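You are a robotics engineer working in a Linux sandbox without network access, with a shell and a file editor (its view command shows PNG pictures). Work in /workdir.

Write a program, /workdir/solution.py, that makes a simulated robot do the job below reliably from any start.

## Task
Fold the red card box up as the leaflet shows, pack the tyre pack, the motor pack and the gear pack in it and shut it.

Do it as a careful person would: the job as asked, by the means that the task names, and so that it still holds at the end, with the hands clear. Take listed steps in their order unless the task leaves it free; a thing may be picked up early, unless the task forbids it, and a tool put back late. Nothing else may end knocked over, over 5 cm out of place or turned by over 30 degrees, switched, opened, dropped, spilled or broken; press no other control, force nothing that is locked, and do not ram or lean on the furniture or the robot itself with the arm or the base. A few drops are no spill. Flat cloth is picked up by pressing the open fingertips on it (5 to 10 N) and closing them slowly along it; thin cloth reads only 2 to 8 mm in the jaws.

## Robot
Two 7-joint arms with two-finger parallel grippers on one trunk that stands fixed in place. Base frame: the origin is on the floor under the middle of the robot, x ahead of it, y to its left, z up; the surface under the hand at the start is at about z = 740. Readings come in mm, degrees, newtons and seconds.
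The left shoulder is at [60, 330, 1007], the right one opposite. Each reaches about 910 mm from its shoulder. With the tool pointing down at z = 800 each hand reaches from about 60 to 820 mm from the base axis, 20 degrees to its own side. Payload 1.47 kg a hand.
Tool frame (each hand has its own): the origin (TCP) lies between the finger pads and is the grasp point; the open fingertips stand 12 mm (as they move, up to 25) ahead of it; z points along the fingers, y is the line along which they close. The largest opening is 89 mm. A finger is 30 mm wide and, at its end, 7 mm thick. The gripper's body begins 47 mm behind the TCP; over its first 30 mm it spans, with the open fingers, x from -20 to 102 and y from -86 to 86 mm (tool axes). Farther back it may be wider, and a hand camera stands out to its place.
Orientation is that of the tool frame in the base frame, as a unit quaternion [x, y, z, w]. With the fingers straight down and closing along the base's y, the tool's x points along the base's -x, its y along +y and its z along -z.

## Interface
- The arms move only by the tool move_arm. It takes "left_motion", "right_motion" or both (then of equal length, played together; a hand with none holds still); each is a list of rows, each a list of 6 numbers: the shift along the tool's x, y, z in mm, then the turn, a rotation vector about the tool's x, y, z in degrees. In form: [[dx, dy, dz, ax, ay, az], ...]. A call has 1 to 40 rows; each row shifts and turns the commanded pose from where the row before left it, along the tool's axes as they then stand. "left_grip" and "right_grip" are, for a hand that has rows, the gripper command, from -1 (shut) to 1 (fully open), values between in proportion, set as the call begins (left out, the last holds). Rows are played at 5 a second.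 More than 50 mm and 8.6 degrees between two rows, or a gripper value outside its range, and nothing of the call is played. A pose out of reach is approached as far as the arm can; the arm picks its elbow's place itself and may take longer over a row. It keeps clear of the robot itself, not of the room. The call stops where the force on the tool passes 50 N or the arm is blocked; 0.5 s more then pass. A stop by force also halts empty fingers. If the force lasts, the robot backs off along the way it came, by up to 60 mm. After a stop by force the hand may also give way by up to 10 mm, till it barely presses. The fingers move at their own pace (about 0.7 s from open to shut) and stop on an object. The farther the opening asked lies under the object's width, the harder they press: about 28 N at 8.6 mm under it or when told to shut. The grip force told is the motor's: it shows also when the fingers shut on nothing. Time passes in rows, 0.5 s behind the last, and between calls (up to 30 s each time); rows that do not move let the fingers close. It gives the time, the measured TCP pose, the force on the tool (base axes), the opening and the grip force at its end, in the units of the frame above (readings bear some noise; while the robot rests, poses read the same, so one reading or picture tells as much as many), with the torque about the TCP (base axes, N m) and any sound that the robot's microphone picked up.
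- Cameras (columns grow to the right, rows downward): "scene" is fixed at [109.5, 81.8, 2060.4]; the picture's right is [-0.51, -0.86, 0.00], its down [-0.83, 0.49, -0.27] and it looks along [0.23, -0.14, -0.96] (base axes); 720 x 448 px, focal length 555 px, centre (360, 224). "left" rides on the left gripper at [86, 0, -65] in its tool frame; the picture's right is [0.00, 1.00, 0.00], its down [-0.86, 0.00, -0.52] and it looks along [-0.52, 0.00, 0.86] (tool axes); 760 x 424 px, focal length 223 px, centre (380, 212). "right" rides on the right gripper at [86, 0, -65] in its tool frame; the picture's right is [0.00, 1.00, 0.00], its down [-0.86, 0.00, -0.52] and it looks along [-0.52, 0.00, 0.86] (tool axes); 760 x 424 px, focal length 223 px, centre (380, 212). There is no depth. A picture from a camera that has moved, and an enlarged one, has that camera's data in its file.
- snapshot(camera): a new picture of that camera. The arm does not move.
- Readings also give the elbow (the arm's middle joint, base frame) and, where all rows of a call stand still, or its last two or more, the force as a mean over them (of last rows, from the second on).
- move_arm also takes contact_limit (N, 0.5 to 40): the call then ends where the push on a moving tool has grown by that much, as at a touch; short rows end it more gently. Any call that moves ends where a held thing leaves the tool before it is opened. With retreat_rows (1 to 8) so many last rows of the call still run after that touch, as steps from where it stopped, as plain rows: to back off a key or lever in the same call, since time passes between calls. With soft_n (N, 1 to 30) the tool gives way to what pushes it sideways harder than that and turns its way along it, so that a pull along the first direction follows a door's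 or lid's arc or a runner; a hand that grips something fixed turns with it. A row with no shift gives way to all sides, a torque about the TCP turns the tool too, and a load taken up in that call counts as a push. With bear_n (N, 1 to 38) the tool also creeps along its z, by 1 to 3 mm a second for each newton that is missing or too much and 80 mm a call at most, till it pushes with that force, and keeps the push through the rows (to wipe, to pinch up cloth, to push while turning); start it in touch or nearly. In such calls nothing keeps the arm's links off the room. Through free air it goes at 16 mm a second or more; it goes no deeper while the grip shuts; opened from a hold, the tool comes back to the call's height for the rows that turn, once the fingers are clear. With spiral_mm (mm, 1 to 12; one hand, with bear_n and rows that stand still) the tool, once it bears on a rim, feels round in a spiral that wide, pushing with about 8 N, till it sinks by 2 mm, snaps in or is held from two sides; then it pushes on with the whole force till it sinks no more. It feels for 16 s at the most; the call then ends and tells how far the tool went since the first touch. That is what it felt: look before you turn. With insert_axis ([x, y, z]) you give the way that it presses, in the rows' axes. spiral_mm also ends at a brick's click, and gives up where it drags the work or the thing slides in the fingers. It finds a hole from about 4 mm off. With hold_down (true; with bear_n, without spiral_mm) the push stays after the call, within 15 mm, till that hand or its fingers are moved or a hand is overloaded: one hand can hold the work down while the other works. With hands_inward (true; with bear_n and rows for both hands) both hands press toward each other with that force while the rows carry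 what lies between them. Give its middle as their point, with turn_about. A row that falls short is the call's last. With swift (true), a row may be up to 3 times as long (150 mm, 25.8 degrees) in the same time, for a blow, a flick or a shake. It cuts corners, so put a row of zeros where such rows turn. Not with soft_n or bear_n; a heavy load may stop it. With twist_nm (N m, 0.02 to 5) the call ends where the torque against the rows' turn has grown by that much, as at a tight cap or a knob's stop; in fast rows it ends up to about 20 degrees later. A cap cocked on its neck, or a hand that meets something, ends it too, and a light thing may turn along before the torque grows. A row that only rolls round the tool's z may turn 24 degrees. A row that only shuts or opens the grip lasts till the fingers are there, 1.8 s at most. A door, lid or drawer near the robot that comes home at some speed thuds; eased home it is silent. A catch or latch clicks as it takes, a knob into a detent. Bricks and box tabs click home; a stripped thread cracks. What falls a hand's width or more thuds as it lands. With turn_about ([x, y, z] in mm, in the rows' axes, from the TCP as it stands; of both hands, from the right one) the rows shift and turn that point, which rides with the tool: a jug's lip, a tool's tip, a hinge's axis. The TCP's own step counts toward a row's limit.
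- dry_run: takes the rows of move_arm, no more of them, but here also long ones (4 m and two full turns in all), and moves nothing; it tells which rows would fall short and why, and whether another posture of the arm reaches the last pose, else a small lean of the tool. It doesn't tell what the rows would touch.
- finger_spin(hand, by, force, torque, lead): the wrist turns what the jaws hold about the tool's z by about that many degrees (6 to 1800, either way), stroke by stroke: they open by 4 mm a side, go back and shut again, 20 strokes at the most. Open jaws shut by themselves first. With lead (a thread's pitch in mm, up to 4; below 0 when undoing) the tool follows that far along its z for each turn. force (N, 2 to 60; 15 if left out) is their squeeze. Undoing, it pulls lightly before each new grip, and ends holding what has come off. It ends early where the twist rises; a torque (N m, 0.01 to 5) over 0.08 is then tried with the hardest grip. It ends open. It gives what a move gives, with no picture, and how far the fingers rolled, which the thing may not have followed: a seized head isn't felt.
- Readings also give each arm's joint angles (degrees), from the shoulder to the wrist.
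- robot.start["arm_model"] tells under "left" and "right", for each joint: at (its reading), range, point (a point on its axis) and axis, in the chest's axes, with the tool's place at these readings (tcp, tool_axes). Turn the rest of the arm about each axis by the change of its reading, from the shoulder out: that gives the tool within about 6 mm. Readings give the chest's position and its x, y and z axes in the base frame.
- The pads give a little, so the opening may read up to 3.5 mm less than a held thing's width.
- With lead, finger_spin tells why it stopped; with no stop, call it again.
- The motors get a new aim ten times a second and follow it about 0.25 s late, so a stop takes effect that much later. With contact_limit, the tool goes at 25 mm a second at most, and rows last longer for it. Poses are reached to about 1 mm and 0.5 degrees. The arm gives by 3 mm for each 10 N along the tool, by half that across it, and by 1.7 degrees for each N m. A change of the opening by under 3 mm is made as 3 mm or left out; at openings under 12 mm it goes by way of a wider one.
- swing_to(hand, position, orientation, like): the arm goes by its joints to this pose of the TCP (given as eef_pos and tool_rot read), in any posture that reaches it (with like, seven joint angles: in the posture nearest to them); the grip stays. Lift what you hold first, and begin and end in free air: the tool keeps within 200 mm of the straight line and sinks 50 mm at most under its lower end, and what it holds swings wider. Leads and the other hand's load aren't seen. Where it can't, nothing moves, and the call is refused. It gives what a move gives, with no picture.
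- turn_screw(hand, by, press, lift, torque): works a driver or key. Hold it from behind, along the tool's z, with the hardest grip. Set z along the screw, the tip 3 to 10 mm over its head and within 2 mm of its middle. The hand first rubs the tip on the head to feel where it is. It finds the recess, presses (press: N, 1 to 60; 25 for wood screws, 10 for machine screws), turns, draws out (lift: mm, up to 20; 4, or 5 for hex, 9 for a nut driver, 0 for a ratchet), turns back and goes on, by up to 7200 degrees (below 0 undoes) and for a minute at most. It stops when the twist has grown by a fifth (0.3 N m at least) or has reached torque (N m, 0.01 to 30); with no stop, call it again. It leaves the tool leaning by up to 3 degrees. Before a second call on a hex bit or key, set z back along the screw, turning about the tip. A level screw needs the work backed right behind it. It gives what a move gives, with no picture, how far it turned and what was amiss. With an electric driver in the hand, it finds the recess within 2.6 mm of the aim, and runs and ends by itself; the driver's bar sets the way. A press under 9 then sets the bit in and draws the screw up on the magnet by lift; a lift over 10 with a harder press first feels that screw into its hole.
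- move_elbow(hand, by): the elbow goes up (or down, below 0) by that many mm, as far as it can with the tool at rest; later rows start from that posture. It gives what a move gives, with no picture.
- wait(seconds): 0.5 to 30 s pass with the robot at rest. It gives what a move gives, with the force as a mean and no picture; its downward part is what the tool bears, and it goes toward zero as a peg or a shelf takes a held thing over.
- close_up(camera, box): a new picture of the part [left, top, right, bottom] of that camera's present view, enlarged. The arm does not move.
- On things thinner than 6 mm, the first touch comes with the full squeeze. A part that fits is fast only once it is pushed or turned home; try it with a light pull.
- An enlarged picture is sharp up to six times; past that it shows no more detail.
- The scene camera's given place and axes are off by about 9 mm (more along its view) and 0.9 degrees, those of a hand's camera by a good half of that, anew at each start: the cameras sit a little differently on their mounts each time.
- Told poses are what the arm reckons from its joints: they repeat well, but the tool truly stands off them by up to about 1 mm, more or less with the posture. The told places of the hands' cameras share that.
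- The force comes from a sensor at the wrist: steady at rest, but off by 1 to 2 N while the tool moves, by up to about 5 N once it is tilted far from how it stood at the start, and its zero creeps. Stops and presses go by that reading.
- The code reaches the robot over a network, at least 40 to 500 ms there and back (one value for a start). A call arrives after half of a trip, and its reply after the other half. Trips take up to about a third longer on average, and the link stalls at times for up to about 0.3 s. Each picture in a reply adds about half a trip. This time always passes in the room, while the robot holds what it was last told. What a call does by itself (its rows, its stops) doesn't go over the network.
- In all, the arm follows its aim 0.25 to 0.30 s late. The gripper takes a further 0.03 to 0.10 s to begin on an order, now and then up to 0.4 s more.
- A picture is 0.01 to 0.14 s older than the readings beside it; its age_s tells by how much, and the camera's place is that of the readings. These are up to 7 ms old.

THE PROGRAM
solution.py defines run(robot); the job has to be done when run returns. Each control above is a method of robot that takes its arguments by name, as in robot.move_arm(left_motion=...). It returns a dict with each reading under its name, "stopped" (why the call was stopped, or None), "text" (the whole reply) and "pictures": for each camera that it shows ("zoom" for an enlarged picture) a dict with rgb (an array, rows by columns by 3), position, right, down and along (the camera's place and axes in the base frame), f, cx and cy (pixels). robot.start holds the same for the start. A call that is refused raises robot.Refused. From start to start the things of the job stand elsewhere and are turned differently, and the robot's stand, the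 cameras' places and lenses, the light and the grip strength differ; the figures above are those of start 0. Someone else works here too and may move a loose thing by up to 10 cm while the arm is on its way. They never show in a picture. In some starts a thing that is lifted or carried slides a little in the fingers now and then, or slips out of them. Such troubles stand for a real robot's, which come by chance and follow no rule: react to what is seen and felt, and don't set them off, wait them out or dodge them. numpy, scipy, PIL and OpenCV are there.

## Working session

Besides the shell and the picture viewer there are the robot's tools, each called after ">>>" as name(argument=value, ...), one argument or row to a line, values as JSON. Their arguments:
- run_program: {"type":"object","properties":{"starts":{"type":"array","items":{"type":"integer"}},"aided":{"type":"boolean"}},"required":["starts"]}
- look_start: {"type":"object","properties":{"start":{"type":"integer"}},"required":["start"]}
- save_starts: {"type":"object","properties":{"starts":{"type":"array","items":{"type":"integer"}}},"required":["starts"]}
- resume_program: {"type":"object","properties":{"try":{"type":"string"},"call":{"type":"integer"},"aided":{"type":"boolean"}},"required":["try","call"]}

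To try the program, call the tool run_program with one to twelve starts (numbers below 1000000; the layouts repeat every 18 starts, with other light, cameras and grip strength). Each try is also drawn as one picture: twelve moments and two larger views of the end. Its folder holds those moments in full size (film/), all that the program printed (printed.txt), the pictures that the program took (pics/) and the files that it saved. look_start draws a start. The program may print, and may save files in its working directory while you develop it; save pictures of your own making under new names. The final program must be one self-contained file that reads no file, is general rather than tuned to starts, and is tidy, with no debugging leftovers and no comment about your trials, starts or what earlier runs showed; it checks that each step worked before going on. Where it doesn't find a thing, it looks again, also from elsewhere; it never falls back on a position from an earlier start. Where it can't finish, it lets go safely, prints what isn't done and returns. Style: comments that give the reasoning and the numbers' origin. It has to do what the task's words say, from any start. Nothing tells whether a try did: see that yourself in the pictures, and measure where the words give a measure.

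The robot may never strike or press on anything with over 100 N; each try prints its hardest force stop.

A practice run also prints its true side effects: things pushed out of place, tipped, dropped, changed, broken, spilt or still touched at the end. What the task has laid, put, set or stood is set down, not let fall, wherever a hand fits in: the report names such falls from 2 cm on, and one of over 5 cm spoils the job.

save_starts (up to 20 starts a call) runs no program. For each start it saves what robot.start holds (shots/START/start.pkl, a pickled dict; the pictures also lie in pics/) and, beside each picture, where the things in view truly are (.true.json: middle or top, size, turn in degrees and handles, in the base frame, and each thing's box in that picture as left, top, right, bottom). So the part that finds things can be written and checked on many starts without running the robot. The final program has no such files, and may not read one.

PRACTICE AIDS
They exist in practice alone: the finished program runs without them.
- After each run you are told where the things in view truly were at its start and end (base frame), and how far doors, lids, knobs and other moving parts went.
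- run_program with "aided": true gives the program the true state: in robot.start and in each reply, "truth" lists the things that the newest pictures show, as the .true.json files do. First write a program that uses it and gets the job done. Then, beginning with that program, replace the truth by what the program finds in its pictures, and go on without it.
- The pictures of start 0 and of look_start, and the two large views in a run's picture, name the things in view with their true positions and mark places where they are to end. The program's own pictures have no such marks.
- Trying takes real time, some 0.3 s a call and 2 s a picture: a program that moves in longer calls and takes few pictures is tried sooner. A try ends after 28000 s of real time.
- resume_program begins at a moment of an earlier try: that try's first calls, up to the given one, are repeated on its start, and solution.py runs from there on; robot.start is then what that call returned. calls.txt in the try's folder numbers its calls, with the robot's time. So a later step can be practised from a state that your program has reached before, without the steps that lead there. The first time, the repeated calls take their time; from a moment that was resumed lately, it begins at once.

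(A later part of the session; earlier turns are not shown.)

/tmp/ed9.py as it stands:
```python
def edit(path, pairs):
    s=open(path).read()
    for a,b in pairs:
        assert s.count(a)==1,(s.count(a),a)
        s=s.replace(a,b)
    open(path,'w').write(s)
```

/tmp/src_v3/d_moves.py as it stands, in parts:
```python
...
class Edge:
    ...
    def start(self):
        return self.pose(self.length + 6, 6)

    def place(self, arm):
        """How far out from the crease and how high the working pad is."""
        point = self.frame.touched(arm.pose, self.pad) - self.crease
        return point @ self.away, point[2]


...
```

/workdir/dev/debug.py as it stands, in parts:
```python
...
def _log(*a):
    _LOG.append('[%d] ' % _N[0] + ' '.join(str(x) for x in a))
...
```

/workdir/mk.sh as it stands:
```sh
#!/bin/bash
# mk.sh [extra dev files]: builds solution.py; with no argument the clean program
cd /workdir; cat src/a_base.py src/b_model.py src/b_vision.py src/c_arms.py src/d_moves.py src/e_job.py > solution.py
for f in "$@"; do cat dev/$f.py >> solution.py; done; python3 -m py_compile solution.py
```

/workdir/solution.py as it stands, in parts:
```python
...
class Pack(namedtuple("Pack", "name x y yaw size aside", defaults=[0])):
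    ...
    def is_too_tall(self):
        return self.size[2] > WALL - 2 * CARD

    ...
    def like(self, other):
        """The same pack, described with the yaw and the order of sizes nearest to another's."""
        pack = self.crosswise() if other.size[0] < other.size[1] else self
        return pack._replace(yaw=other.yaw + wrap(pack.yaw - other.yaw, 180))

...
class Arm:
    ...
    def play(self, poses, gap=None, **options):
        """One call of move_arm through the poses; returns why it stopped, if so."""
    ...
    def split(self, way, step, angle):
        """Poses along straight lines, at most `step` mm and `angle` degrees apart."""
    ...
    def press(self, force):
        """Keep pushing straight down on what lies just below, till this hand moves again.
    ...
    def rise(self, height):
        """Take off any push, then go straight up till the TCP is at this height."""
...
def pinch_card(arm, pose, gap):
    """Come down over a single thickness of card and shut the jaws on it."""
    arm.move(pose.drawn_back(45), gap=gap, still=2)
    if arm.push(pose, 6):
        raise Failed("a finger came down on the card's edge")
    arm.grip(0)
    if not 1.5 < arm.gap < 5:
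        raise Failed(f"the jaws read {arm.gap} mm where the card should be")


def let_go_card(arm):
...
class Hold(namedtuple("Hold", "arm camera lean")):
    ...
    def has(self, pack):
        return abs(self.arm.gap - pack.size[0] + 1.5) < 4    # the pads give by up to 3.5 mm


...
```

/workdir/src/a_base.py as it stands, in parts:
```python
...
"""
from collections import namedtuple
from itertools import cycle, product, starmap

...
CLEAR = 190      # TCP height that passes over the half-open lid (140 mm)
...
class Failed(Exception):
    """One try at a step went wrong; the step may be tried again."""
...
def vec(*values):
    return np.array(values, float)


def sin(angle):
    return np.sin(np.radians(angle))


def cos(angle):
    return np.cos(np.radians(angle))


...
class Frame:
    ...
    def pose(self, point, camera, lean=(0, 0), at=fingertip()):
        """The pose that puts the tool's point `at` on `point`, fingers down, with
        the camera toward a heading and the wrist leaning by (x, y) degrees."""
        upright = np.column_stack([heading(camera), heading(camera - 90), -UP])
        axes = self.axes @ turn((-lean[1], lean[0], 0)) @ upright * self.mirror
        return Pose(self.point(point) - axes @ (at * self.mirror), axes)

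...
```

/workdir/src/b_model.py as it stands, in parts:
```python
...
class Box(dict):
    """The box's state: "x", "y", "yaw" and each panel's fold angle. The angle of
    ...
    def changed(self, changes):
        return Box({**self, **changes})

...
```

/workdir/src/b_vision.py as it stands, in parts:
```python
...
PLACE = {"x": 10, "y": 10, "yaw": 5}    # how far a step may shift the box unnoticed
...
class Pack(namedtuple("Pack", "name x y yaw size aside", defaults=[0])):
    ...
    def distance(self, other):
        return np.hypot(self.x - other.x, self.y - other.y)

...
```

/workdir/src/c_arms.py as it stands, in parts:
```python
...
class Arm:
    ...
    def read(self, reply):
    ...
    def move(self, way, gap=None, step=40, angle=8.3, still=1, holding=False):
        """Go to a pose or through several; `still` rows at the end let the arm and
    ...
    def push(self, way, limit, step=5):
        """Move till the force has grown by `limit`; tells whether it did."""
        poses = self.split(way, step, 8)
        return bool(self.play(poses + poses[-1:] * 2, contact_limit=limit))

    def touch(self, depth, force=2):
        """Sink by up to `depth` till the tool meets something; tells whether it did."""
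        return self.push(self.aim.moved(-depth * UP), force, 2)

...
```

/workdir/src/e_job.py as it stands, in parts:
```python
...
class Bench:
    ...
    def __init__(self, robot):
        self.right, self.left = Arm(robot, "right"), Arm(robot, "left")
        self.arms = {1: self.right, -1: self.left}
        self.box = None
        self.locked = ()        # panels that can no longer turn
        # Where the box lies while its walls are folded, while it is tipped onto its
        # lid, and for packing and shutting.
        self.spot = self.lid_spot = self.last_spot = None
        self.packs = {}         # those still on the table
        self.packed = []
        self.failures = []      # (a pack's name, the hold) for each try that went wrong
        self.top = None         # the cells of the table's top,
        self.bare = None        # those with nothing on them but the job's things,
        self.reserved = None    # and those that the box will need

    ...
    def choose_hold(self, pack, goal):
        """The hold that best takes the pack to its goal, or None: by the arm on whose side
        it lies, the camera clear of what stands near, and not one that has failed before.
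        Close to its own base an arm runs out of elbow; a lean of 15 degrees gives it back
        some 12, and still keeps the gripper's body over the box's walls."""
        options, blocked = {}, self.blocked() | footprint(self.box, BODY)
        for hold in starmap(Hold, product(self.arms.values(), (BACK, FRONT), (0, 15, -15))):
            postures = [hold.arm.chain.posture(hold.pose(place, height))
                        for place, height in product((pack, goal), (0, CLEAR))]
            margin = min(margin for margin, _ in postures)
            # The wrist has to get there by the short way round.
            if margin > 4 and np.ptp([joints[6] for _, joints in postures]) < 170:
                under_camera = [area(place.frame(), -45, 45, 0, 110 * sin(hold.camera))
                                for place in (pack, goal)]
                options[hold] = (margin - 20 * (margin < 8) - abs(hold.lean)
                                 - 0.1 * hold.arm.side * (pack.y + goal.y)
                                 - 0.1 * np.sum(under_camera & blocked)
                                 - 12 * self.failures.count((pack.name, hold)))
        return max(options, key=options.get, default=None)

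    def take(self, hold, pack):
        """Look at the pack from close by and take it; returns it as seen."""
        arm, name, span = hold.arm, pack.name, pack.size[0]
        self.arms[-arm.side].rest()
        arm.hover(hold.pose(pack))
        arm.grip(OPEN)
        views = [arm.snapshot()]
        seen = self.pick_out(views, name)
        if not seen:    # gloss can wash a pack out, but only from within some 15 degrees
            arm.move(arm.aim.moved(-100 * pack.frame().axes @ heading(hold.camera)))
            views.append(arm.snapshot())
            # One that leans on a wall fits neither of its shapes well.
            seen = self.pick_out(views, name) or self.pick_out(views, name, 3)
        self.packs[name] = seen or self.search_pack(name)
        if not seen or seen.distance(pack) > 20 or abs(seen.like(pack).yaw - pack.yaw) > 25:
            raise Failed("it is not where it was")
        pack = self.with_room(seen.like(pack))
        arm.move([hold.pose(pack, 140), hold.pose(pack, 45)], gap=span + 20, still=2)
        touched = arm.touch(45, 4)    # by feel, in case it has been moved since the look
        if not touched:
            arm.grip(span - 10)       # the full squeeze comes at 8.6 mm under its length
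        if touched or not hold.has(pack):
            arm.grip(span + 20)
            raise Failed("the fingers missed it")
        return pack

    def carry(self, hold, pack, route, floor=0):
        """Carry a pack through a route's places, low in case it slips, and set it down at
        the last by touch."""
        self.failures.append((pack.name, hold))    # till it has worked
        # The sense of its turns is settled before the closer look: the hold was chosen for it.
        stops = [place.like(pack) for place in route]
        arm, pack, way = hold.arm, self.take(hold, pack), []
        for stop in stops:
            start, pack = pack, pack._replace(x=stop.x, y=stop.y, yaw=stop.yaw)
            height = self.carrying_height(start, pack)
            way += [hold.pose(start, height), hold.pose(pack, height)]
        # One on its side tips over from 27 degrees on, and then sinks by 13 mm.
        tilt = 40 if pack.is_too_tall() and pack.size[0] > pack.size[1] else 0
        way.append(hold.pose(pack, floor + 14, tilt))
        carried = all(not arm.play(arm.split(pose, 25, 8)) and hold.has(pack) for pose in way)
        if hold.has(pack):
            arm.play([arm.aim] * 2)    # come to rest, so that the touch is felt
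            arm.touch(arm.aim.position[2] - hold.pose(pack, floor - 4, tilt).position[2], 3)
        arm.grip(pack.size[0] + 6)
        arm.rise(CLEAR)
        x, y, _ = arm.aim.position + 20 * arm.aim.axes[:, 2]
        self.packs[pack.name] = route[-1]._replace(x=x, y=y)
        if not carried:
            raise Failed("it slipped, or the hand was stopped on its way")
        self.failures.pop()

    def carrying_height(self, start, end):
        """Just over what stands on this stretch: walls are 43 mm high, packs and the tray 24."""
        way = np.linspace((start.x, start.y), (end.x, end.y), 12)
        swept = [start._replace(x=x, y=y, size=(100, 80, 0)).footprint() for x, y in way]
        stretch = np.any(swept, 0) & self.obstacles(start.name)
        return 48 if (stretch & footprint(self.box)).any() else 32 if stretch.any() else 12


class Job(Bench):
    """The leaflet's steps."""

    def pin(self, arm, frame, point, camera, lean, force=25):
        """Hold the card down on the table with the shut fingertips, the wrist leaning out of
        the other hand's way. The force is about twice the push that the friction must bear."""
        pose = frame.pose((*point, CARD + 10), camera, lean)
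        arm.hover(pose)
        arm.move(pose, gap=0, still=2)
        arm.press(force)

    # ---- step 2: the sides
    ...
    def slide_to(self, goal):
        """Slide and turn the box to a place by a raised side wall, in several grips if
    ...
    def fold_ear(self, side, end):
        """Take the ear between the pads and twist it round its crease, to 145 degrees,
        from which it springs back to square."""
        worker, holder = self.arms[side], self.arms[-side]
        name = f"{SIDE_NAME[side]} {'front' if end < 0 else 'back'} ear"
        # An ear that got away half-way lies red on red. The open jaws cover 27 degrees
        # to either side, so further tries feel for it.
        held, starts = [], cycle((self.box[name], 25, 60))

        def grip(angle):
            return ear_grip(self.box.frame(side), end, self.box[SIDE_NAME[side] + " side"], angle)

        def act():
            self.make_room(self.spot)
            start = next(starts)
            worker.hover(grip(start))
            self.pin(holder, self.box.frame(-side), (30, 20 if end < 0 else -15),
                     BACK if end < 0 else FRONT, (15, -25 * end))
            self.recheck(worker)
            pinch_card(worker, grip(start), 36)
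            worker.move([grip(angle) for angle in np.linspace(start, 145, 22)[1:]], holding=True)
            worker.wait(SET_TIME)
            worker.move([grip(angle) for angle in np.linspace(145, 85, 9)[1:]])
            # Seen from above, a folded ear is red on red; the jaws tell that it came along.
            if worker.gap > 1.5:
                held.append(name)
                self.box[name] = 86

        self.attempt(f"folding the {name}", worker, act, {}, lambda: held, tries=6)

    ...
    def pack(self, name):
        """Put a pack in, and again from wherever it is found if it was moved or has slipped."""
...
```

```bash
cd /workdir; cat > /tmp/e13.py <<'E'
exec(open('/tmp/ed9.py').read())
edit('/workdir/src/e_job.py',[
("self.failures = []      # (a pack's name, the hold) for each try that went wrong","self.failures = []      # (a pack as it lay, the hold) for each try that went wrong"),
('''it lies, the camera clear of what stands near, and not one that has failed before.
''','''it lies, the camera clear of what stands near, and not one that has failed there.
'''),
('''        for hold in starmap(Hold''','''        failed = [hold for place, hold in self.failures if place.distance(pack) < 20]
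        for hold in starmap(Hold'''),
('''                                 - 12 * self.failures.count((pack.name, hold)))''','''                                 - 12 * failed.count(hold))'''),
('self.failures.append((pack.name, hold))','self.failures.append((pack, hold))'),
('''        arm.move([hold.pose(pack, 140), hold.pose(pack, 45)], gap=span + 20, still=2)
        touched = arm.touch(45, 4)    # by feel, in case it has been moved since the look
''','''        arm.move(hold.pose(pack, 140), gap=span + 20, still=3)
        # By feel: the hand may meet what stands near, or the pack, if it was moved meanwhile.
        touched = arm.push(hold.pose(pack, 35), 4) or arm.touch(35, 4)
'''),
])
E
python3 /tmp/e13.py; cat > dev/sab5.py <<'E'
# the box is moved behind the program's back before three of its steps
_run5 = run; _R = [None]
_st5 = Job.steps
def _shove(job):
    keep = Box(job.box); r = _R[0]
    a = r.uniform(0, 360); d = r.uniform(40, 90)
    goal = job.box.changed({'x': keep['x'] + abs(d * cos(a)) * .5, 'y': keep['y'] + d * sin(a), 'yaw': keep['yaw'] + r.uniform(-25, 25)})
    job.slide_to(goal); _log('!! shoved by', vec(*[job.box[k] - keep[k] for k in PLACE])); job.box = keep
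def _st6(job):
    names = [n for n, _ in _st5(job)]
    chosen = [names[i] for i in _R[0].choice(range(2, len(names)), 3, replace=False)]
    for name, f in _st5(job):
        yield name, (lambda f=f, name=name: (_log('!!', name), _shove(job), f())) if name in chosen else f
Job.steps = _st6
def run(robot):
    _R[0] = np.random.default_rng(int(robot.start['pictures']['left']['rgb'].sum()))
    _run5(robot)
E
./mk.sh debug sab5
```

```text
(no output)
```

>>> run_program(
  starts=[30024,30025,30029,30031,30034,30036],
  aided=true,
)

```text
start 30024: the program ran to its end; ended at 1275 s after 681 calls; force stops 0; side effects: none; picture: runs/063_start30024/film.png
truly, at the start (base frame, mm): red card box middle [496.0, -70.0, 741.0], turned -57.0 degrees; tyre pack middle [473.0, -309.0, 751.0], turned -81.0 degrees; red card box inside top [497.0, -69.0, 743.0], turned -57.0 degrees; motor pack middle [499.0, 174.0, 752.0], turned -132.0 degrees; gear pack middle [355.0, 156.0, 750.0], turned 137.0 degrees; red card box right front ear middle [484.0, -205.0, 741.0], turned to -0.0 degrees (shut 90.0, open 0.0); red card box inner wall middle [387.0, -140.0, 741.0], turned to 0.0 degrees (shut 90.0, open 0.0); red card box left back ear middle [506.0, 65.0, 741.0], turned to 0.0 degrees (shut 90.0, open 0.0); red card box wall top middle [407.0, -127.0, 741.0], turned to -0.0 degrees (shut 90.0, open 0.0); red card box front wall middle [427.0, -114.0, 741.0], turned to -0.0 degrees (shut 90.0, open 0.0); red card box left side middle [437.0, 20.0, 741.0], turned to 0.0 degrees (shut 90.0, open 0.0); red card box left lid wing middle [579.0, 100.0, 741.0], turned to 0.0 degrees (shut 90.0, open 0.0); scrap tray middle [520.0, 300.0, 751.0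], turned -93.0 degrees; red card box right side middle [554.0, -159.0, 741.0], turned to 0.0 degrees (shut 90.0, open 0.0); red card box left front ear middle [367.0, -25.0, 741.0], turned to -0.0 degrees (shut 90.0, open 0.0); red card box back wall middle [565.0, -25.0, 741.0], turned to -0.0 degrees (shut 90.0, open 0.0)
truly, at the end (base frame, mm): red card box middle [386.0, 0.0, 741.0], turned -90.0 degrees; tyre pack middle [387.0, -40.0, 754.0], turned -1.0 degrees; red card box inside top [388.0, 0.0, 743.0], turned -90.0 degrees; motor pack middle [388.0, 7.0, 755.0], turned 179.0 degrees; gear pack middle [388.0, 49.0, 753.0], turned 179.0 degrees; scrap tray middle [520.0, 300.0, 751.0], turned -93.0 degrees; red card box left side middle [386.0, 87.0, 762.0], turned to 90.6 degrees (shut 90.0, open 0.0); red card box right side middle [386.0, -86.0, 762.0], turned to 90.0 degrees (shut 90.0, open 0.0); red card box left lid wing middle [391.0, 81.0, 768.0], turned to 96.1 degrees (shut 90.0, open 0.0); red card box right lid wing middle [390.0, -80.0, 768.0], turned to 94.6 degrees (shut 90.0, open 0.0); red card box left back ear middle [445.0, 63.0, 762.0], turned to 89.3 degrees (shut 90.0, open 0.0); red card box right back ear middle [444.0, -63.0, 762.0], turned to 89.3 degrees (shut 90.0, open 0.0); red card box wall top middle [327.0, 1.0, 783.0], turned to 82.1 degrees (shut 90.0, open 0.0)
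truly, parts that move: red card box right front ear turns from 90 (shut) to 0 (open) degrees: -0 at the start, -24.9 to 144.9 on the way, 89.5 at the end; red card box inner wall turns from 90 (shut) to 0 (open) degrees: 0 at the start, 0 to 108.8 on the way, 96.8 at the end; red card box left back ear turns from 90 (shut) to 0 (open) degrees: 0 at the start, -45 to 145.4 on the way, 89.3 at the end; red card box wall top turns from 90 (shut) to 0 (open) degrees: -0 at the start, -0 to 98.8 on the way, 82.1 at the end; red card box front wall turns from 90 (shut) to 0 (open) degrees: -0 at the start, -0 to 90.7 on the way, 89.3 at the end; red card box left side turns from 90 (shut) to 0 (open) degrees: 0 at the start, 0 to 150.5 on the way, 90.6 at the end; red card box left lid wing turns from 90 (shut) to 0 (open) degrees: 0 at the start, -1.2 to 162.4 on the way, 96.1 at the end; red card box right side turns from 90 (shut) to 0 (open) degrees: 0 at the start, 0 to 144.9 on the way, 90 at the end
starting the front wall: the box is not where it was
folding the right back ear: the box is not where it was
folding the right back ear: a finger came down on the card's edge
folding the right back ear: the jaws read 0.0 mm where the card should be
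folding the right wing: the box is not where it was

start 30025: the program ran to its end; ended at 1599 s after 728 calls; force stops 1, the hardest at 53 N; side effects: none; picture: runs/063_start30025/film.png
truly, at the start (base frame, mm): red card box middle [492.0, -14.0, 741.0], turned -101.0 degrees; tyre pack middle [447.0, -247.0, 751.0], turned -96.0 degrees; red card box inside top [494.0, -14.0, 743.0], turned -101.0 degrees; motor pack middle [497.0, 215.0, 752.0], turned 42.0 degrees; gear pack middle [674.0, 125.0, 750.0], turned 139.0 degrees; red card box right side middle [471.0, -119.0, 741.0], turned to 0.0 degrees (shut 90.0, open 0.0); red card box right front ear middle [389.0, -102.0, 741.0], turned to -0.0 degrees (shut 90.0, open 0.0); red card box right back ear middle [551.0, -135.0, 741.0], turned to 0.0 degrees (shut 90.0, open 0.0); red card box left front ear middle [430.0, 107.0, 741.0], turned to -0.0 degrees (shut 90.0, open 0.0); red card box left side middle [513.0, 91.0, 741.0], turned to 0.0 degrees (shut 90.0, open 0.0); red card box front wall middle [411.0, 2.0, 741.0], turned to -0.0 degrees (shut 90.0, open 0.0); red card box wall top middle [388.0, 7.0, 741.0], turned to -0.0 degrees (shut 90.0, open 0.0); red card box inner wall middle [365.0, 11.0, 741.0], turned to 0.0 degrees (shut 90.0, open 0.0); red card box right lid wing middle [632.0, -141.0, 741.0], turned to 0.0 degrees (shut 90.0, open 0.0); red card box back wall middle [573.0, -30.0, 741.0], turned to -0.0 degrees (shut 90.0, open 0.0); red card box left back ear middle [593.0, 75.0, 741.0], turned to 0.0 degrees (shut 90.0, open 0.0)
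truly, at the end (base frame, mm): red card box middle [389.0, 2.0, 741.0], turned -90.0 degrees; tyre pack middle [391.0, -40.0, 754.0], turned -179.0 degrees; red card box inside top [391.0, 2.0, 743.0], turned -90.0 degrees; motor pack middle [393.0, 6.0, 755.0], turned 1.0 degrees; gear pack middle [390.0, 50.0, 753.0], turned -180.0 degrees; scrap tray middle [520.0, 400.0, 751.0], turned -93.0 degrees; red card box left side middle [389.0, 88.0, 762.0], turned to 89.7 degrees (shut 90.0, open 0.0); red card box left lid wing middle [393.0, 82.0, 768.0], turned to 95.5 degrees (shut 90.0, open 0.0); red card box right side middle [389.0, -84.0, 762.0], turned to 91.8 degrees (shut 90.0, open 0.0); red card box right lid wing middle [394.0, -79.0, 768.0], turned to 96.3 degrees (shut 90.0, open 0.0); red card box left back ear middle [447.0, 65.0, 762.0], turned to 89.3 degrees (shut 90.0, open 0.0); red card box right back ear middle [448.0, -61.0, 761.0], turned to 89.4 degrees (shut 90.0, open 0.0); red card box wall top middle [330.0, 1.0, 783.0], turned to 82.9 degrees (shut 90.0, open 0.0)
truly, parts that move: red card box right side turns from 90 (shut) to 0 (open) degrees: 0 at the start, 0 to 148.1 on the way, 91.8 at the end; red card box right front ear turns from 90 (shut) to 0 (open) degrees: -0 at the start, -35.5 to 144.4 on the way, 89.5 at the end; red card box right back ear turns from 90 (shut) to 0 (open) degrees: 0 at the start, -35.4 to 145.2 on the way, 89.4 at the end; red card box left front ear turns from 90 (shut) to 0 (open) degrees: -0 at the start, -34.1 to 145.8 on the way, 89.5 at the end; red card box left side turns from 90 (shut) to 0 (open) degrees: 0 at the start, 0 to 147.8 on the way, 89.7 at the end; red card box front wall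 turns from 90 (shut) to 0 (open) degrees: -0 at the start, -0 to 90.7 on the way, 89.3 at the end; red card box wall top turns from 90 (shut) to 0 (open) degrees: -0 at the start, -0 to 98.2 on the way, 82.9 at the end; red card box inner wall turns from 90 (shut) to 0 (open) degrees: 0 at the start, 0 to 108.6 on the way, 96.2 at the end
folding the left back ear: the right hand was stopped: stopped in row 6 (right hand): the force on the tool passed its limit at 53 N (the readings are from after the stop); the commanded pose is now the measured one
setting the gear pack aside: the fingers missed it
setting the gear pack aside: it is not where it was
folding the left back ear: a finger came down on the card's edge
folding the left back ear: the jaws read 0.0 mm where the card should be
folding the flap: the box is not where it was
setting the tyre pack aside: the fingers missed it

start 30029: the program ran to its end; ended at 1256 s after 606 calls; force stops 0; side effects: none; picture: runs/063_start30029/film.png
truly, at the start (base frame, mm): red card box middle [422.0, 102.0, 741.0], turned -90.0 degrees; tyre pack middle [435.0, -186.0, 751.0], turned -72.0 degrees; red card box inside top [424.0, 102.0, 743.0], turned -90.0 degrees; motor pack middle [506.0, 319.0, 752.0], turned 82.0 degrees; gear pack middle [587.0, 300.0, 750.0], turned -127.0 degrees; scrap tray middle [520.0, 450.0, 751.0], turned -93.0 degrees; red card box left side middle [423.0, 210.0, 741.0], turned to 0.0 degrees (shut 90.0, open 0.0); red card box left back ear middle [504.0, 209.0, 741.0], turned to 0.0 degrees (shut 90.0, open 0.0); red card box right side middle [421.0, -5.0, 741.0], turned to 0.0 degrees (shut 90.0, open 0.0); red card box left front ear middle [339.0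, 210.0, 741.0], turned to -0.0 degrees (shut 90.0, open 0.0); red card box right back ear middle [503.0, -5.0, 741.0], turned to 0.0 degrees (shut 90.0, open 0.0); red card box left lid wing middle [584.0, 198.0, 741.0], turned to 0.0 degrees (shut 90.0, open 0.0); red card box right front ear middle [337.0, -4.0, 741.0], turned to -0.0 degrees (shut 90.0, open 0.0); red thumb nut middle [540.0, 587.0, 791.0], turned -90.0 degrees; red card box right lid wing middle [583.0, 4.0, 741.0], turned to 0.0 degrees (shut 90.0, open 0.0); red card box back wall middle [504.0, 102.0, 741.0], turned to -0.0 degrees (shut 90.0, open 0.0)
truly, at the end (base frame, mm): red card box middle [387.0, 1.0, 741.0], turned -90.0 degrees; tyre pack middle [389.0, -41.0, 754.0], turned 0.0 degrees; red card box inside top [389.0, 1.0, 743.0], turned -90.0 degrees; motor pack middle [388.0, 5.0, 755.0], turned -1.0 degrees; gear pack middle [390.0, 49.0, 753.0], turned 180.0 degrees; red card box left side middle [388.0, 88.0, 762.0], turned to 89.7 degrees (shut 90.0, open 0.0); red card box left lid wing middle [392.0, 82.0, 768.0], turned to 94.7 degrees (shut 90.0, open 0.0); red card box right side middle [387.0, -85.0, 762.0], turned to 90.0 degrees (shut 90.0, open 0.0); red card box right lid wing middle [391.0, -79.0, 768.0], turned to 96.2 degrees (shut 90.0, open 0.0); red card box left back ear middle [446.0, 64.0, 762.0], turned to 89.3 degrees (shut 90.0, open 0.0); red card box right back ear middle [445.0, -62.0, 762.0], turned to 89.3 degrees (shut 90.0, open 0.0); red card box wall top middle [329.0, 1.0, 783.0], turned to 81.4 degrees (shut 90.0, open 0.0)
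truly, parts that move: red card box left side turns from 90 (shut) to 0 (open) degrees: 0 at the start, 0 to 148 on the way, 89.7 at the end; red card box left back ear turns from 90 (shut) to 0 (open) degrees: 0 at the start, -35 to 144.9 on the way, 89.3 at the end; red card box right side turns from 90 (shut) to 0 (open) degrees: 0 at the start, 0 to 146.8 on the way, 90 at the end; red card box left front ear turns from 90 (shut) to 0 (open) degrees: -0 at the start, -35.1 to 145.3 on the way, 89.5 at the end; red card box right back ear turns from 90 (shut) to 0 (open) degrees: 0 at the start, -29.1 to 145.4 on the way, 89.3 at the end; red card box left lid wing turns from 90 (shut) to 0 (open) degrees: 0 at the start, 0 to 160 on the way, 94.7 at the end; red card box right front ear turns from 90 (shut) to 0 (open) degrees: -0 at the start, -29.2 to 145.6 on the way, 89.5 at the end; red card box right lid wing turns from 90 (shut) to 0 (open) degrees: 0 at the start, 0 to 162.5 on the way, 96.2 at the end
locking the front wall: the box is not where it was
standing the box on its floor: the box is not where it was
shutting the lid: the box is not where it was

start 30031: the program ran to its end; ended at 1298 s after 672 calls; force stops 2, the hardest at 50 N; side effects: none; picture: runs/063_start30031/film.png
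truly, at the start (base frame, mm): red card box middle [462.0, 71.0, 741.0], turned -124.0 degrees; tyre pack middle [357.0, -141.0, 751.0], turned -137.0 degrees; red card box inside top [463.0, 70.0, 743.0], turned -124.0 degrees; motor pack middle [537.0, 322.0, 752.0], turned -60.0 degrees; gear pack middle [504.0, 233.0, 750.0], turned -33.0 degrees; red card box right back ear middle [470.0, -63.0, 741.0], turned to 0.0 degrees (shut 90.0, open 0.0); red card box right lid wing middle [543.0, -99.0, 741.0], turned to 0.0 degrees (shut 90.0, open 0.0); red card box right side middle [402.0, -18.0, 741.0], turned to 0.0 degrees (shut 90.0, open 0.0); red card box back wall middle [530.0, 26.0, 741.0], turned to -0.0 degrees (shut 90.0, open 0.0); red card box lid middle [594.0, -17.0, 741.0], turned to -0.0 degrees (shut 90.0, open 0.0); red card box right front ear middle [333.0, 28.0, 741.0], turned to -0.0 degrees (shut 90.0, open 0.0); red card box lid flap middle [655.0, -57.0, 741.0], turned to 0.0 degrees (shut 90.0, open 0.0); red card box front wall middle [393.0, 117.0, 741.0], turned to -0.0 degrees (shut 90.0, open 0.0); red card box left front ear middle [451.0, 207.0, 741.0], turned to -0.0 degrees (shut 90.0, open 0.0); red card box wall top middle [373.0, 130.0, 741.0], turned to -0.0 degrees (shut 90.0, open 0.0); red card box inner wall middle [354.0, 143.0, 741.0], turned to 0.0 degrees (shut 90.0, open 0.0)
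truly, at the end (base frame, mm): red card box middle [405.0, 38.0, 741.0], turned -86.0 degrees; tyre pack middle [408.0, 0.0, 754.0], turned -176.0 degrees; red card box inside top [407.0, 38.0, 743.0], turned -86.0 degrees; motor pack middle [406.0, 44.0, 755.0], turned 4.0 degrees; gear pack middle [389.0, 46.0, 777.0], turned 0.0 degrees; scrap tray middle [520.0, 450.0, 751.0], turned -93.0 degrees; red thumb nut middle [540.0, 587.0, 791.0], turned -90.0 degrees; red card box left side middle [398.0, 125.0, 762.0], turned to 89.8 degrees (shut 90.0, open 0.0); red card box left lid wing middle [529.0, 128.0, 816.0], turned to 96.3 degrees (shut 90.0, open 0.0); red card box left back ear middle [460.0, 106.0, 762.0], turned to 85.3 degrees (shut 90.0, open 0.0); drive gear middle [540.0, 628.0, 764.0], turned -84.0 degrees; red card box wall top middle [346.0, 34.0, 783.0], turned to 87.6 degrees (shut 90.0, open 0.0); gearbox cover middle [540.0, 655.0, 767.0], turned -90.0 degrees; red card box right side middle [411.0, -48.0, 762.0], turned to 90.0 degrees (shut 90.0, open 0.0); red card box inner wall middle [350.0, 34.0, 763.0], turned to 91.4 degrees (shut 90.0, open 0.0); red card box front wall middle [343.0, 34.0, 762.0], turned to 89.3 degrees (shut 90.0, open 0.0)
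truly, parts that move: red card box right back ear turns from 90 (shut) to 0 (open) degrees: 0 at the start, -43.8 to 144.9 on the way, 85.5 at the end; red card box right lid wing turns from 90 (shut) to 0 (open) degrees: 0 at the start, 0 to 161.1 on the way, 96.2 at the end; red card box right side turns from 90 (shut) to 0 (open) degrees: 0 at the start, 0 to 150.2 on the way, 90 at the end; red card box back wall turns from 90 (shut) to 0 (open) degrees: -0 at the start, -0.5 to 85.4 on the way, 38.5 at the end; red card box lid turns from 90 (shut) to 0 (open) degrees: -0 at the start, -0.2 to 0.6 on the way, -0.1 at the end; red card box right front ear turns from 90 (shut) to 0 (open) degrees: -0 at the start, -43.9 to 144.9 on the way, 89.5 at the end; red card box lid flap turns from 90 (shut) to 0 (open) degrees: 0 at the start, 0 to 101.7 on the way, 51 at the end; red card box front wall turns from 90 (shut) to 0 (open) degrees: -0 at the start, -0 to 90.7 on the way, 89.3 at the end
folding the right side: the left hand found nothing to press on
folding the right back ear: the left hand was stopped: stopped in row 5 (left hand): the force on the tool passed its limit at 50 N (the readings are from after the stop); the commanded pose is now the measured one
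folding the right back ear: a finger came down on the card's edge
folding the right back ear: the jaws read 0.0 mm where the card should be
folding the flap: the box is not where it was
Stopped: the gear pack was not found. Not done: put the gear pack in, shut the lid.

start 30034: the program ran to its end; ended at 1178 s after 634 calls; force stops 0; side effects: none; picture: runs/063_start30034/film.png
truly, at the start (base frame, mm): red card box middle [389.0, 39.0, 741.0], turned -103.0 degrees; tyre pack middle [330.0, -156.0, 751.0], turned 8.0 degrees; red card box inside top [391.0, 39.0, 743.0], turned -103.0 degrees; motor pack middle [408.0, 244.0, 752.0], turned 59.0 degrees; gear pack middle [531.0, 231.0, 750.0], turned 157.0 degrees; red card box right back ear middle [444.0, -83.0, 741.0], turned to 0.0 degrees (shut 90.0, open 0.0); red card box right lid wing middle [524.0, -92.0, 741.0], turned to 0.0 degrees (shut 90.0, open 0.0); red card box left side middle [413.0, 144.0, 741.0], turned to 0.0 degrees (shut 90.0, open 0.0); scrap tray middle [420.0, 400.0, 751.0], turned -93.0 degrees; red card box right side middle [365.0, -65.0, 741.0], turned to 0.0 degrees (shut 90.0, open 0.0); red card box left back ear middle [493.0, 125.0, 741.0], turned to 0.0 degrees (shut 90.0, open 0.0); red card box left front ear middle [332.0, 163.0, 741.0], turned to -0.0 degrees (shut 90.0, open 0.0); red card box back wall middle [469.0, 21.0, 741.0], turned to -0.0 degrees (shut 90.0, open 0.0); red card box lid middle [544.0, 3.0, 741.0], turned to -0.0 degrees (shut 90.0, open 0.0); red card box left lid wing middle [568.0, 97.0, 741.0], turned to 0.0 degrees (shut 90.0, open 0.0); red card box right front ear middle [283.0, -46.0, 741.0], turned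 to -0.0 degrees (shut 90.0, open 0.0)
truly, at the end (base frame, mm): red card box middle [374.0, 1.0, 741.0], turned -90.0 degrees; tyre pack middle [376.0, -41.0, 754.0], turned 1.0 degrees; red card box inside top [376.0, 1.0, 743.0], turned -90.0 degrees; motor pack middle [376.0, 5.0, 755.0], turned 1.0 degrees; gear pack middle [375.0, 50.0, 753.0], turned -179.0 degrees; scrap tray middle [420.0, 400.0, 751.0], turned -93.0 degrees; red thumb nut middle [440.0, 537.0, 791.0], turned -90.0 degrees; gearbox cover middle [440.0, 605.0, 767.0], turned -90.0 degrees; red card box left side middle [373.0, 88.0, 762.0], turned to 89.4 degrees (shut 90.0, open 0.0); red card box left lid wing middle [378.0, 82.0, 768.0], turned to 93.7 degrees (shut 90.0, open 0.0); red card box right side middle [375.0, -86.0, 762.0], turned to 90.3 degrees (shut 90.0, open 0.0); red card box right lid wing middle [379.0, -79.0, 768.0], turned to 97.6 degrees (shut 90.0, open 0.0); red card box left back ear middle [432.0, 65.0, 762.0], turned to 89.3 degrees (shut 90.0, open 0.0); red card box right back ear middle [433.0, -62.0, 762.0], turned to 89.3 degrees (shut 90.0, open 0.0); leaflet middle [648.0, 605.0, 873.0], turned -90.0 degrees
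truly, parts that move: red card box right back ear turns from 90 (shut) to 0 (open) degrees: 0 at the start, -40.8 to 145.1 on the way, 89.3 at the end; red card box right lid wing turns from 90 (shut) to 0 (open) degrees: 0 at the start, 0 to 164.9 on the way, 97.6 at the end; red card box left side turns from 90 (shut) to 0 (open) degrees: 0 at the start, 0 to 147.9 on the way, 89.4 at the end; red card box right side turns from 90 (shut) to 0 (open) degrees: 0 at the start, 0 to 149.4 on the way, 90.3 at the end; red card box left back ear turns from 90 (shut) to 0 (open) degrees: 0 at the start, -34.2 to 145.6 on the way, 89.3 at the end; red card box left front ear turns from 90 (shut) to 0 (open) degrees: -0 at the start, -34.3 to 145.5 on the way, 89.5 at the end; red card box back wall turns from 90 (shut) to 0 (open) degrees: -0 at the start, -0.5 to 90.6 on the way, 86.9 at the end; red card box lid turns from 90 (shut) to 0 (open) degrees: -0 at the start, -0.1 to 92.9 on the way, 92.9 at the end
locking the front wall: the box is not where it was
folding the right wing: the box is not where it was
folding the left wing: the box is not where it was

start 30036: the program ran to its end; ended at 1345 s after 705 calls; force stops 0; side effects: none; picture: runs/063_start30036/film.png
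truly, at the start (base frame, mm): red card box middle [455.0, 74.0, 741.0], turned 133.0 degrees; tyre pack middle [393.0, -196.0, 751.0], turned -173.0 degrees; red card box inside top [453.0, 72.0, 743.0], turned 133.0 degrees; motor pack middle [335.0, 266.0, 752.0], turned 13.0 degrees; gear pack middle [371.0, 335.0, 750.0], turned -58.0 degrees; red card box left back ear middle [468.0, -60.0, 741.0], turned to 0.0 degrees (shut 90.0, open 0.0); red card box left lid wing middle [403.0, -108.0, 741.0], turned to 0.0 degrees (shut 90.0, open 0.0); red card box left side middle [528.0, -5.0, 741.0], turned to 0.0 degrees (shut 90.0, open 0.0); red card box back wall middle [395.0, 17.0, 741.0], turned to -0.0 degrees (shut 90.0, open 0.0); red card box lid middle [338.0, -35.0, 741.0], turned to -0.0 degrees (shut 90.0, open 0.0); red card box left front ear middle [589.0, 53.0, 741.0], turned to -0.0 degrees (shut 90.0, open 0.0); red card box lid flap middle [285.0, -85.0, 741.0], turned to 0.0 degrees (shut 90.0, open 0.0); red card box front wall middle [515.0, 130.0, 741.0], turned to -0.0 degrees (shut 90.0, open 0.0); red card box right back ear middle [322.0, 96.0, 741.0], turned to 0.0 degrees (shut 90.0, open 0.0); red card box right lid wing middle [270.0, 34.0, 741.0], turned to 0.0 degrees (shut 90.0, open 0.0); red card box wall top middle [532.0, 146.0, 741.0], turned to -0.0 degrees (shut 90.0, open 0.0)
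truly, at the end (base frame, mm): red card box middle [374.0, 1.0, 741.0], turned -90.0 degrees; tyre pack middle [376.0, -39.0, 754.0], turned -180.0 degrees; red card box inside top [376.0, 1.0, 743.0], turned -90.0 degrees; motor pack middle [377.0, 6.0, 755.0], turned 0.0 degrees; gear pack middle [375.0, 49.0, 753.0], turned 0.0 degrees; scrap tray middle [420.0, 450.0, 751.0], turned -93.0 degrees; red thumb nut middle [440.0, 587.0, 791.0], turned -90.0 degrees; drive gear middle [440.0, 628.0, 764.0], turned -84.0 degrees; gearbox cover middle [440.0, 655.0, 767.0], turned -90.0 degrees; red card box left side middle [374.0, 87.0, 762.0], turned to 89.5 degrees (shut 90.0, open 0.0); red card box left lid wing middle [379.0, 82.0, 768.0], turned to 93.8 degrees (shut 90.0, open 0.0); red card box right side middle [375.0, -86.0, 762.0], turned to 90.1 degrees (shut 90.0, open 0.0); red card box right lid wing middle [379.0, -80.0, 768.0], turned to 96.6 degrees (shut 90.0, open 0.0); red card box left back ear middle [433.0, 64.0, 762.0], turned to 89.3 degrees (shut 90.0, open 0.0); red card box right back ear middle [433.0, -62.0, 762.0], turned to 89.3 degrees (shut 90.0, open 0.0)
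truly, parts that move: red card box left back ear turns from 90 (shut) to 0 (open) degrees: 0 at the start, -26.5 to 144.8 on the way, 89.3 at the end; red card box left lid wing turns from 90 (shut) to 0 (open) degrees: 0 at the start, 0 to 158.6 on the way, 93.8 at the end; red card box left side turns from 90 (shut) to 0 (open) degrees: 0 at the start, 0 to 145.4 on the way, 89.5 at the end; red card box back wall turns from 90 (shut) to 0 (open) degrees: -0 at the start, -0.4 to 90.6 on the way, 86.9 at the end; red card box lid turns from 90 (shut) to 0 (open) degrees: -0 at the start, -0.1 to 92.9 on the way, 92.9 at the end; red card box left front ear turns from 90 (shut) to 0 (open) degrees: -0 at the start, -26.5 to 145.2 on the way, 89.5 at the end; red card box lid flap turns from 90 (shut) to 0 (open) degrees: 0 at the start, -0.1 to 102.4 on the way, 86.4 at the end; red card box front wall turns from 90 (shut) to 0 (open) degrees: -0 at the start, -0 to 90.8 on the way, 89.3 at the end
folding the right front ear: the box is not where it was
folding the right front ear: a finger came down on the card's edge
folding the right front ear: the jaws read 0.0 mm where the card should be
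folding the right back ear: the box is not where it was
folding the right back ear: a finger came down on the card's edge
folding the right back ear: the jaws read 0.0 mm where the card should be
folding the back wall: the box is not where it was
```

```bash
cd /workdir; cat > /tmp/e14.py <<'E'
exec(open('/tmp/ed9.py').read())
s=open('/workdir/src/e_job.py').read()
old=s[s.index('    def carry(self'):s.index('    def carrying_height')]
new='''    def carry(self, hold, pack, route, floor=0):
        """Carry a pack through a route's places, low in case it slips, and set it down at
        the last by touch. If something is felt there too early, it is taken back."""
        def goes_along(poses):
            return all(not arm.play(arm.split(pose, 25, 8) + [pose]) and hold.has(pack)
                       for pose in poses)

        self.failures.append((pack, hold))    # till it has worked
        # The sense of its turns is settled before the closer look: the hold was chosen for it.
        arm, stops = hold.arm, [place.like(pack) for place in route]
        pack = self.take(hold, pack)
        places = [pack] + [pack._replace(x=stop.x, y=stop.y, yaw=stop.yaw) for stop in stops]
        way = []
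        for start, end in zip(places, places[1:]):
            height = self.carrying_height(start, end)
            way += [hold.pose(start, height), hold.pose(end, height)]
        # One on its side tips over from 27 degrees on, and then sinks by 13 mm.
        tilt = 40 if pack.is_too_tall() and pack.size[0] > pack.size[1] else 0
        trouble, result = None, route[-1]
        if not goes_along(way):
            trouble = "the hand was stopped on its way" if hold.has(pack) else "it slipped"
        elif arm.push(hold.pose(places[-1], floor + 16, tilt), 4) and hold.has(pack):
            trouble, result = "its place is not free", pack
            goes_along(way[::-1])
        if hold.has(pack):
            arm.play([arm.aim] * 2)    # come to rest, so that the touch is felt
            arm.touch(arm.aim.position[2] - hold.pose(pack, -4, tilt).position[2], 3)
        arm.grip(pack.size[0] + 6)
        arm.rise(CLEAR)
        x, y, _ = arm.aim.position + 20 * arm.aim.axes[:, 2]
        self.packs[pack.name] = result._replace(x=x, y=y)
        if trouble:
            raise Failed(trouble)
        self.failures.pop()

'''
edit('/workdir/src/e_job.py',[(old,new),
('''        arm.move(pose, gap=0, still=2)
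        arm.press(force)
''','''        arm.grip(0)
        if arm.push(pose, 8):
            raise Failed(f"the {arm.hand} hand met something on its way down")
        arm.press(force)
'''),
('held, starts = [], cycle((self.box[name], 25, 60))','held, starts = [], deque((self.box[name], 25, 60))'),
('start = next(starts)','start = starts[0]'),
('''            pinch_card(worker, grip(start), 36)
''','''            starts.rotate(-1)
            pinch_card(worker, grip(start), 36)
'''),
])
edit('/workdir/src/a_base.py',[('from collections import namedtuple','from collections import deque, namedtuple'),('import cycle, product','import product')])
E
python3 /tmp/e14.py; grep -n cycle src/*; sed -i 's/    chosen = .*/    chosen = [names[i] for i in _R[0].choice(range(2, len(names) - 4), 1)] + [names[i] for i in _R[0].choice(range(len(names) - 4, len(names) - 1), 2, replace=False)]/' dev/sab5.py; ./mk.sh debug sab5; python3 -m pyflakes solution.py 2>/dev/null | head
```

```text
(no output)
```

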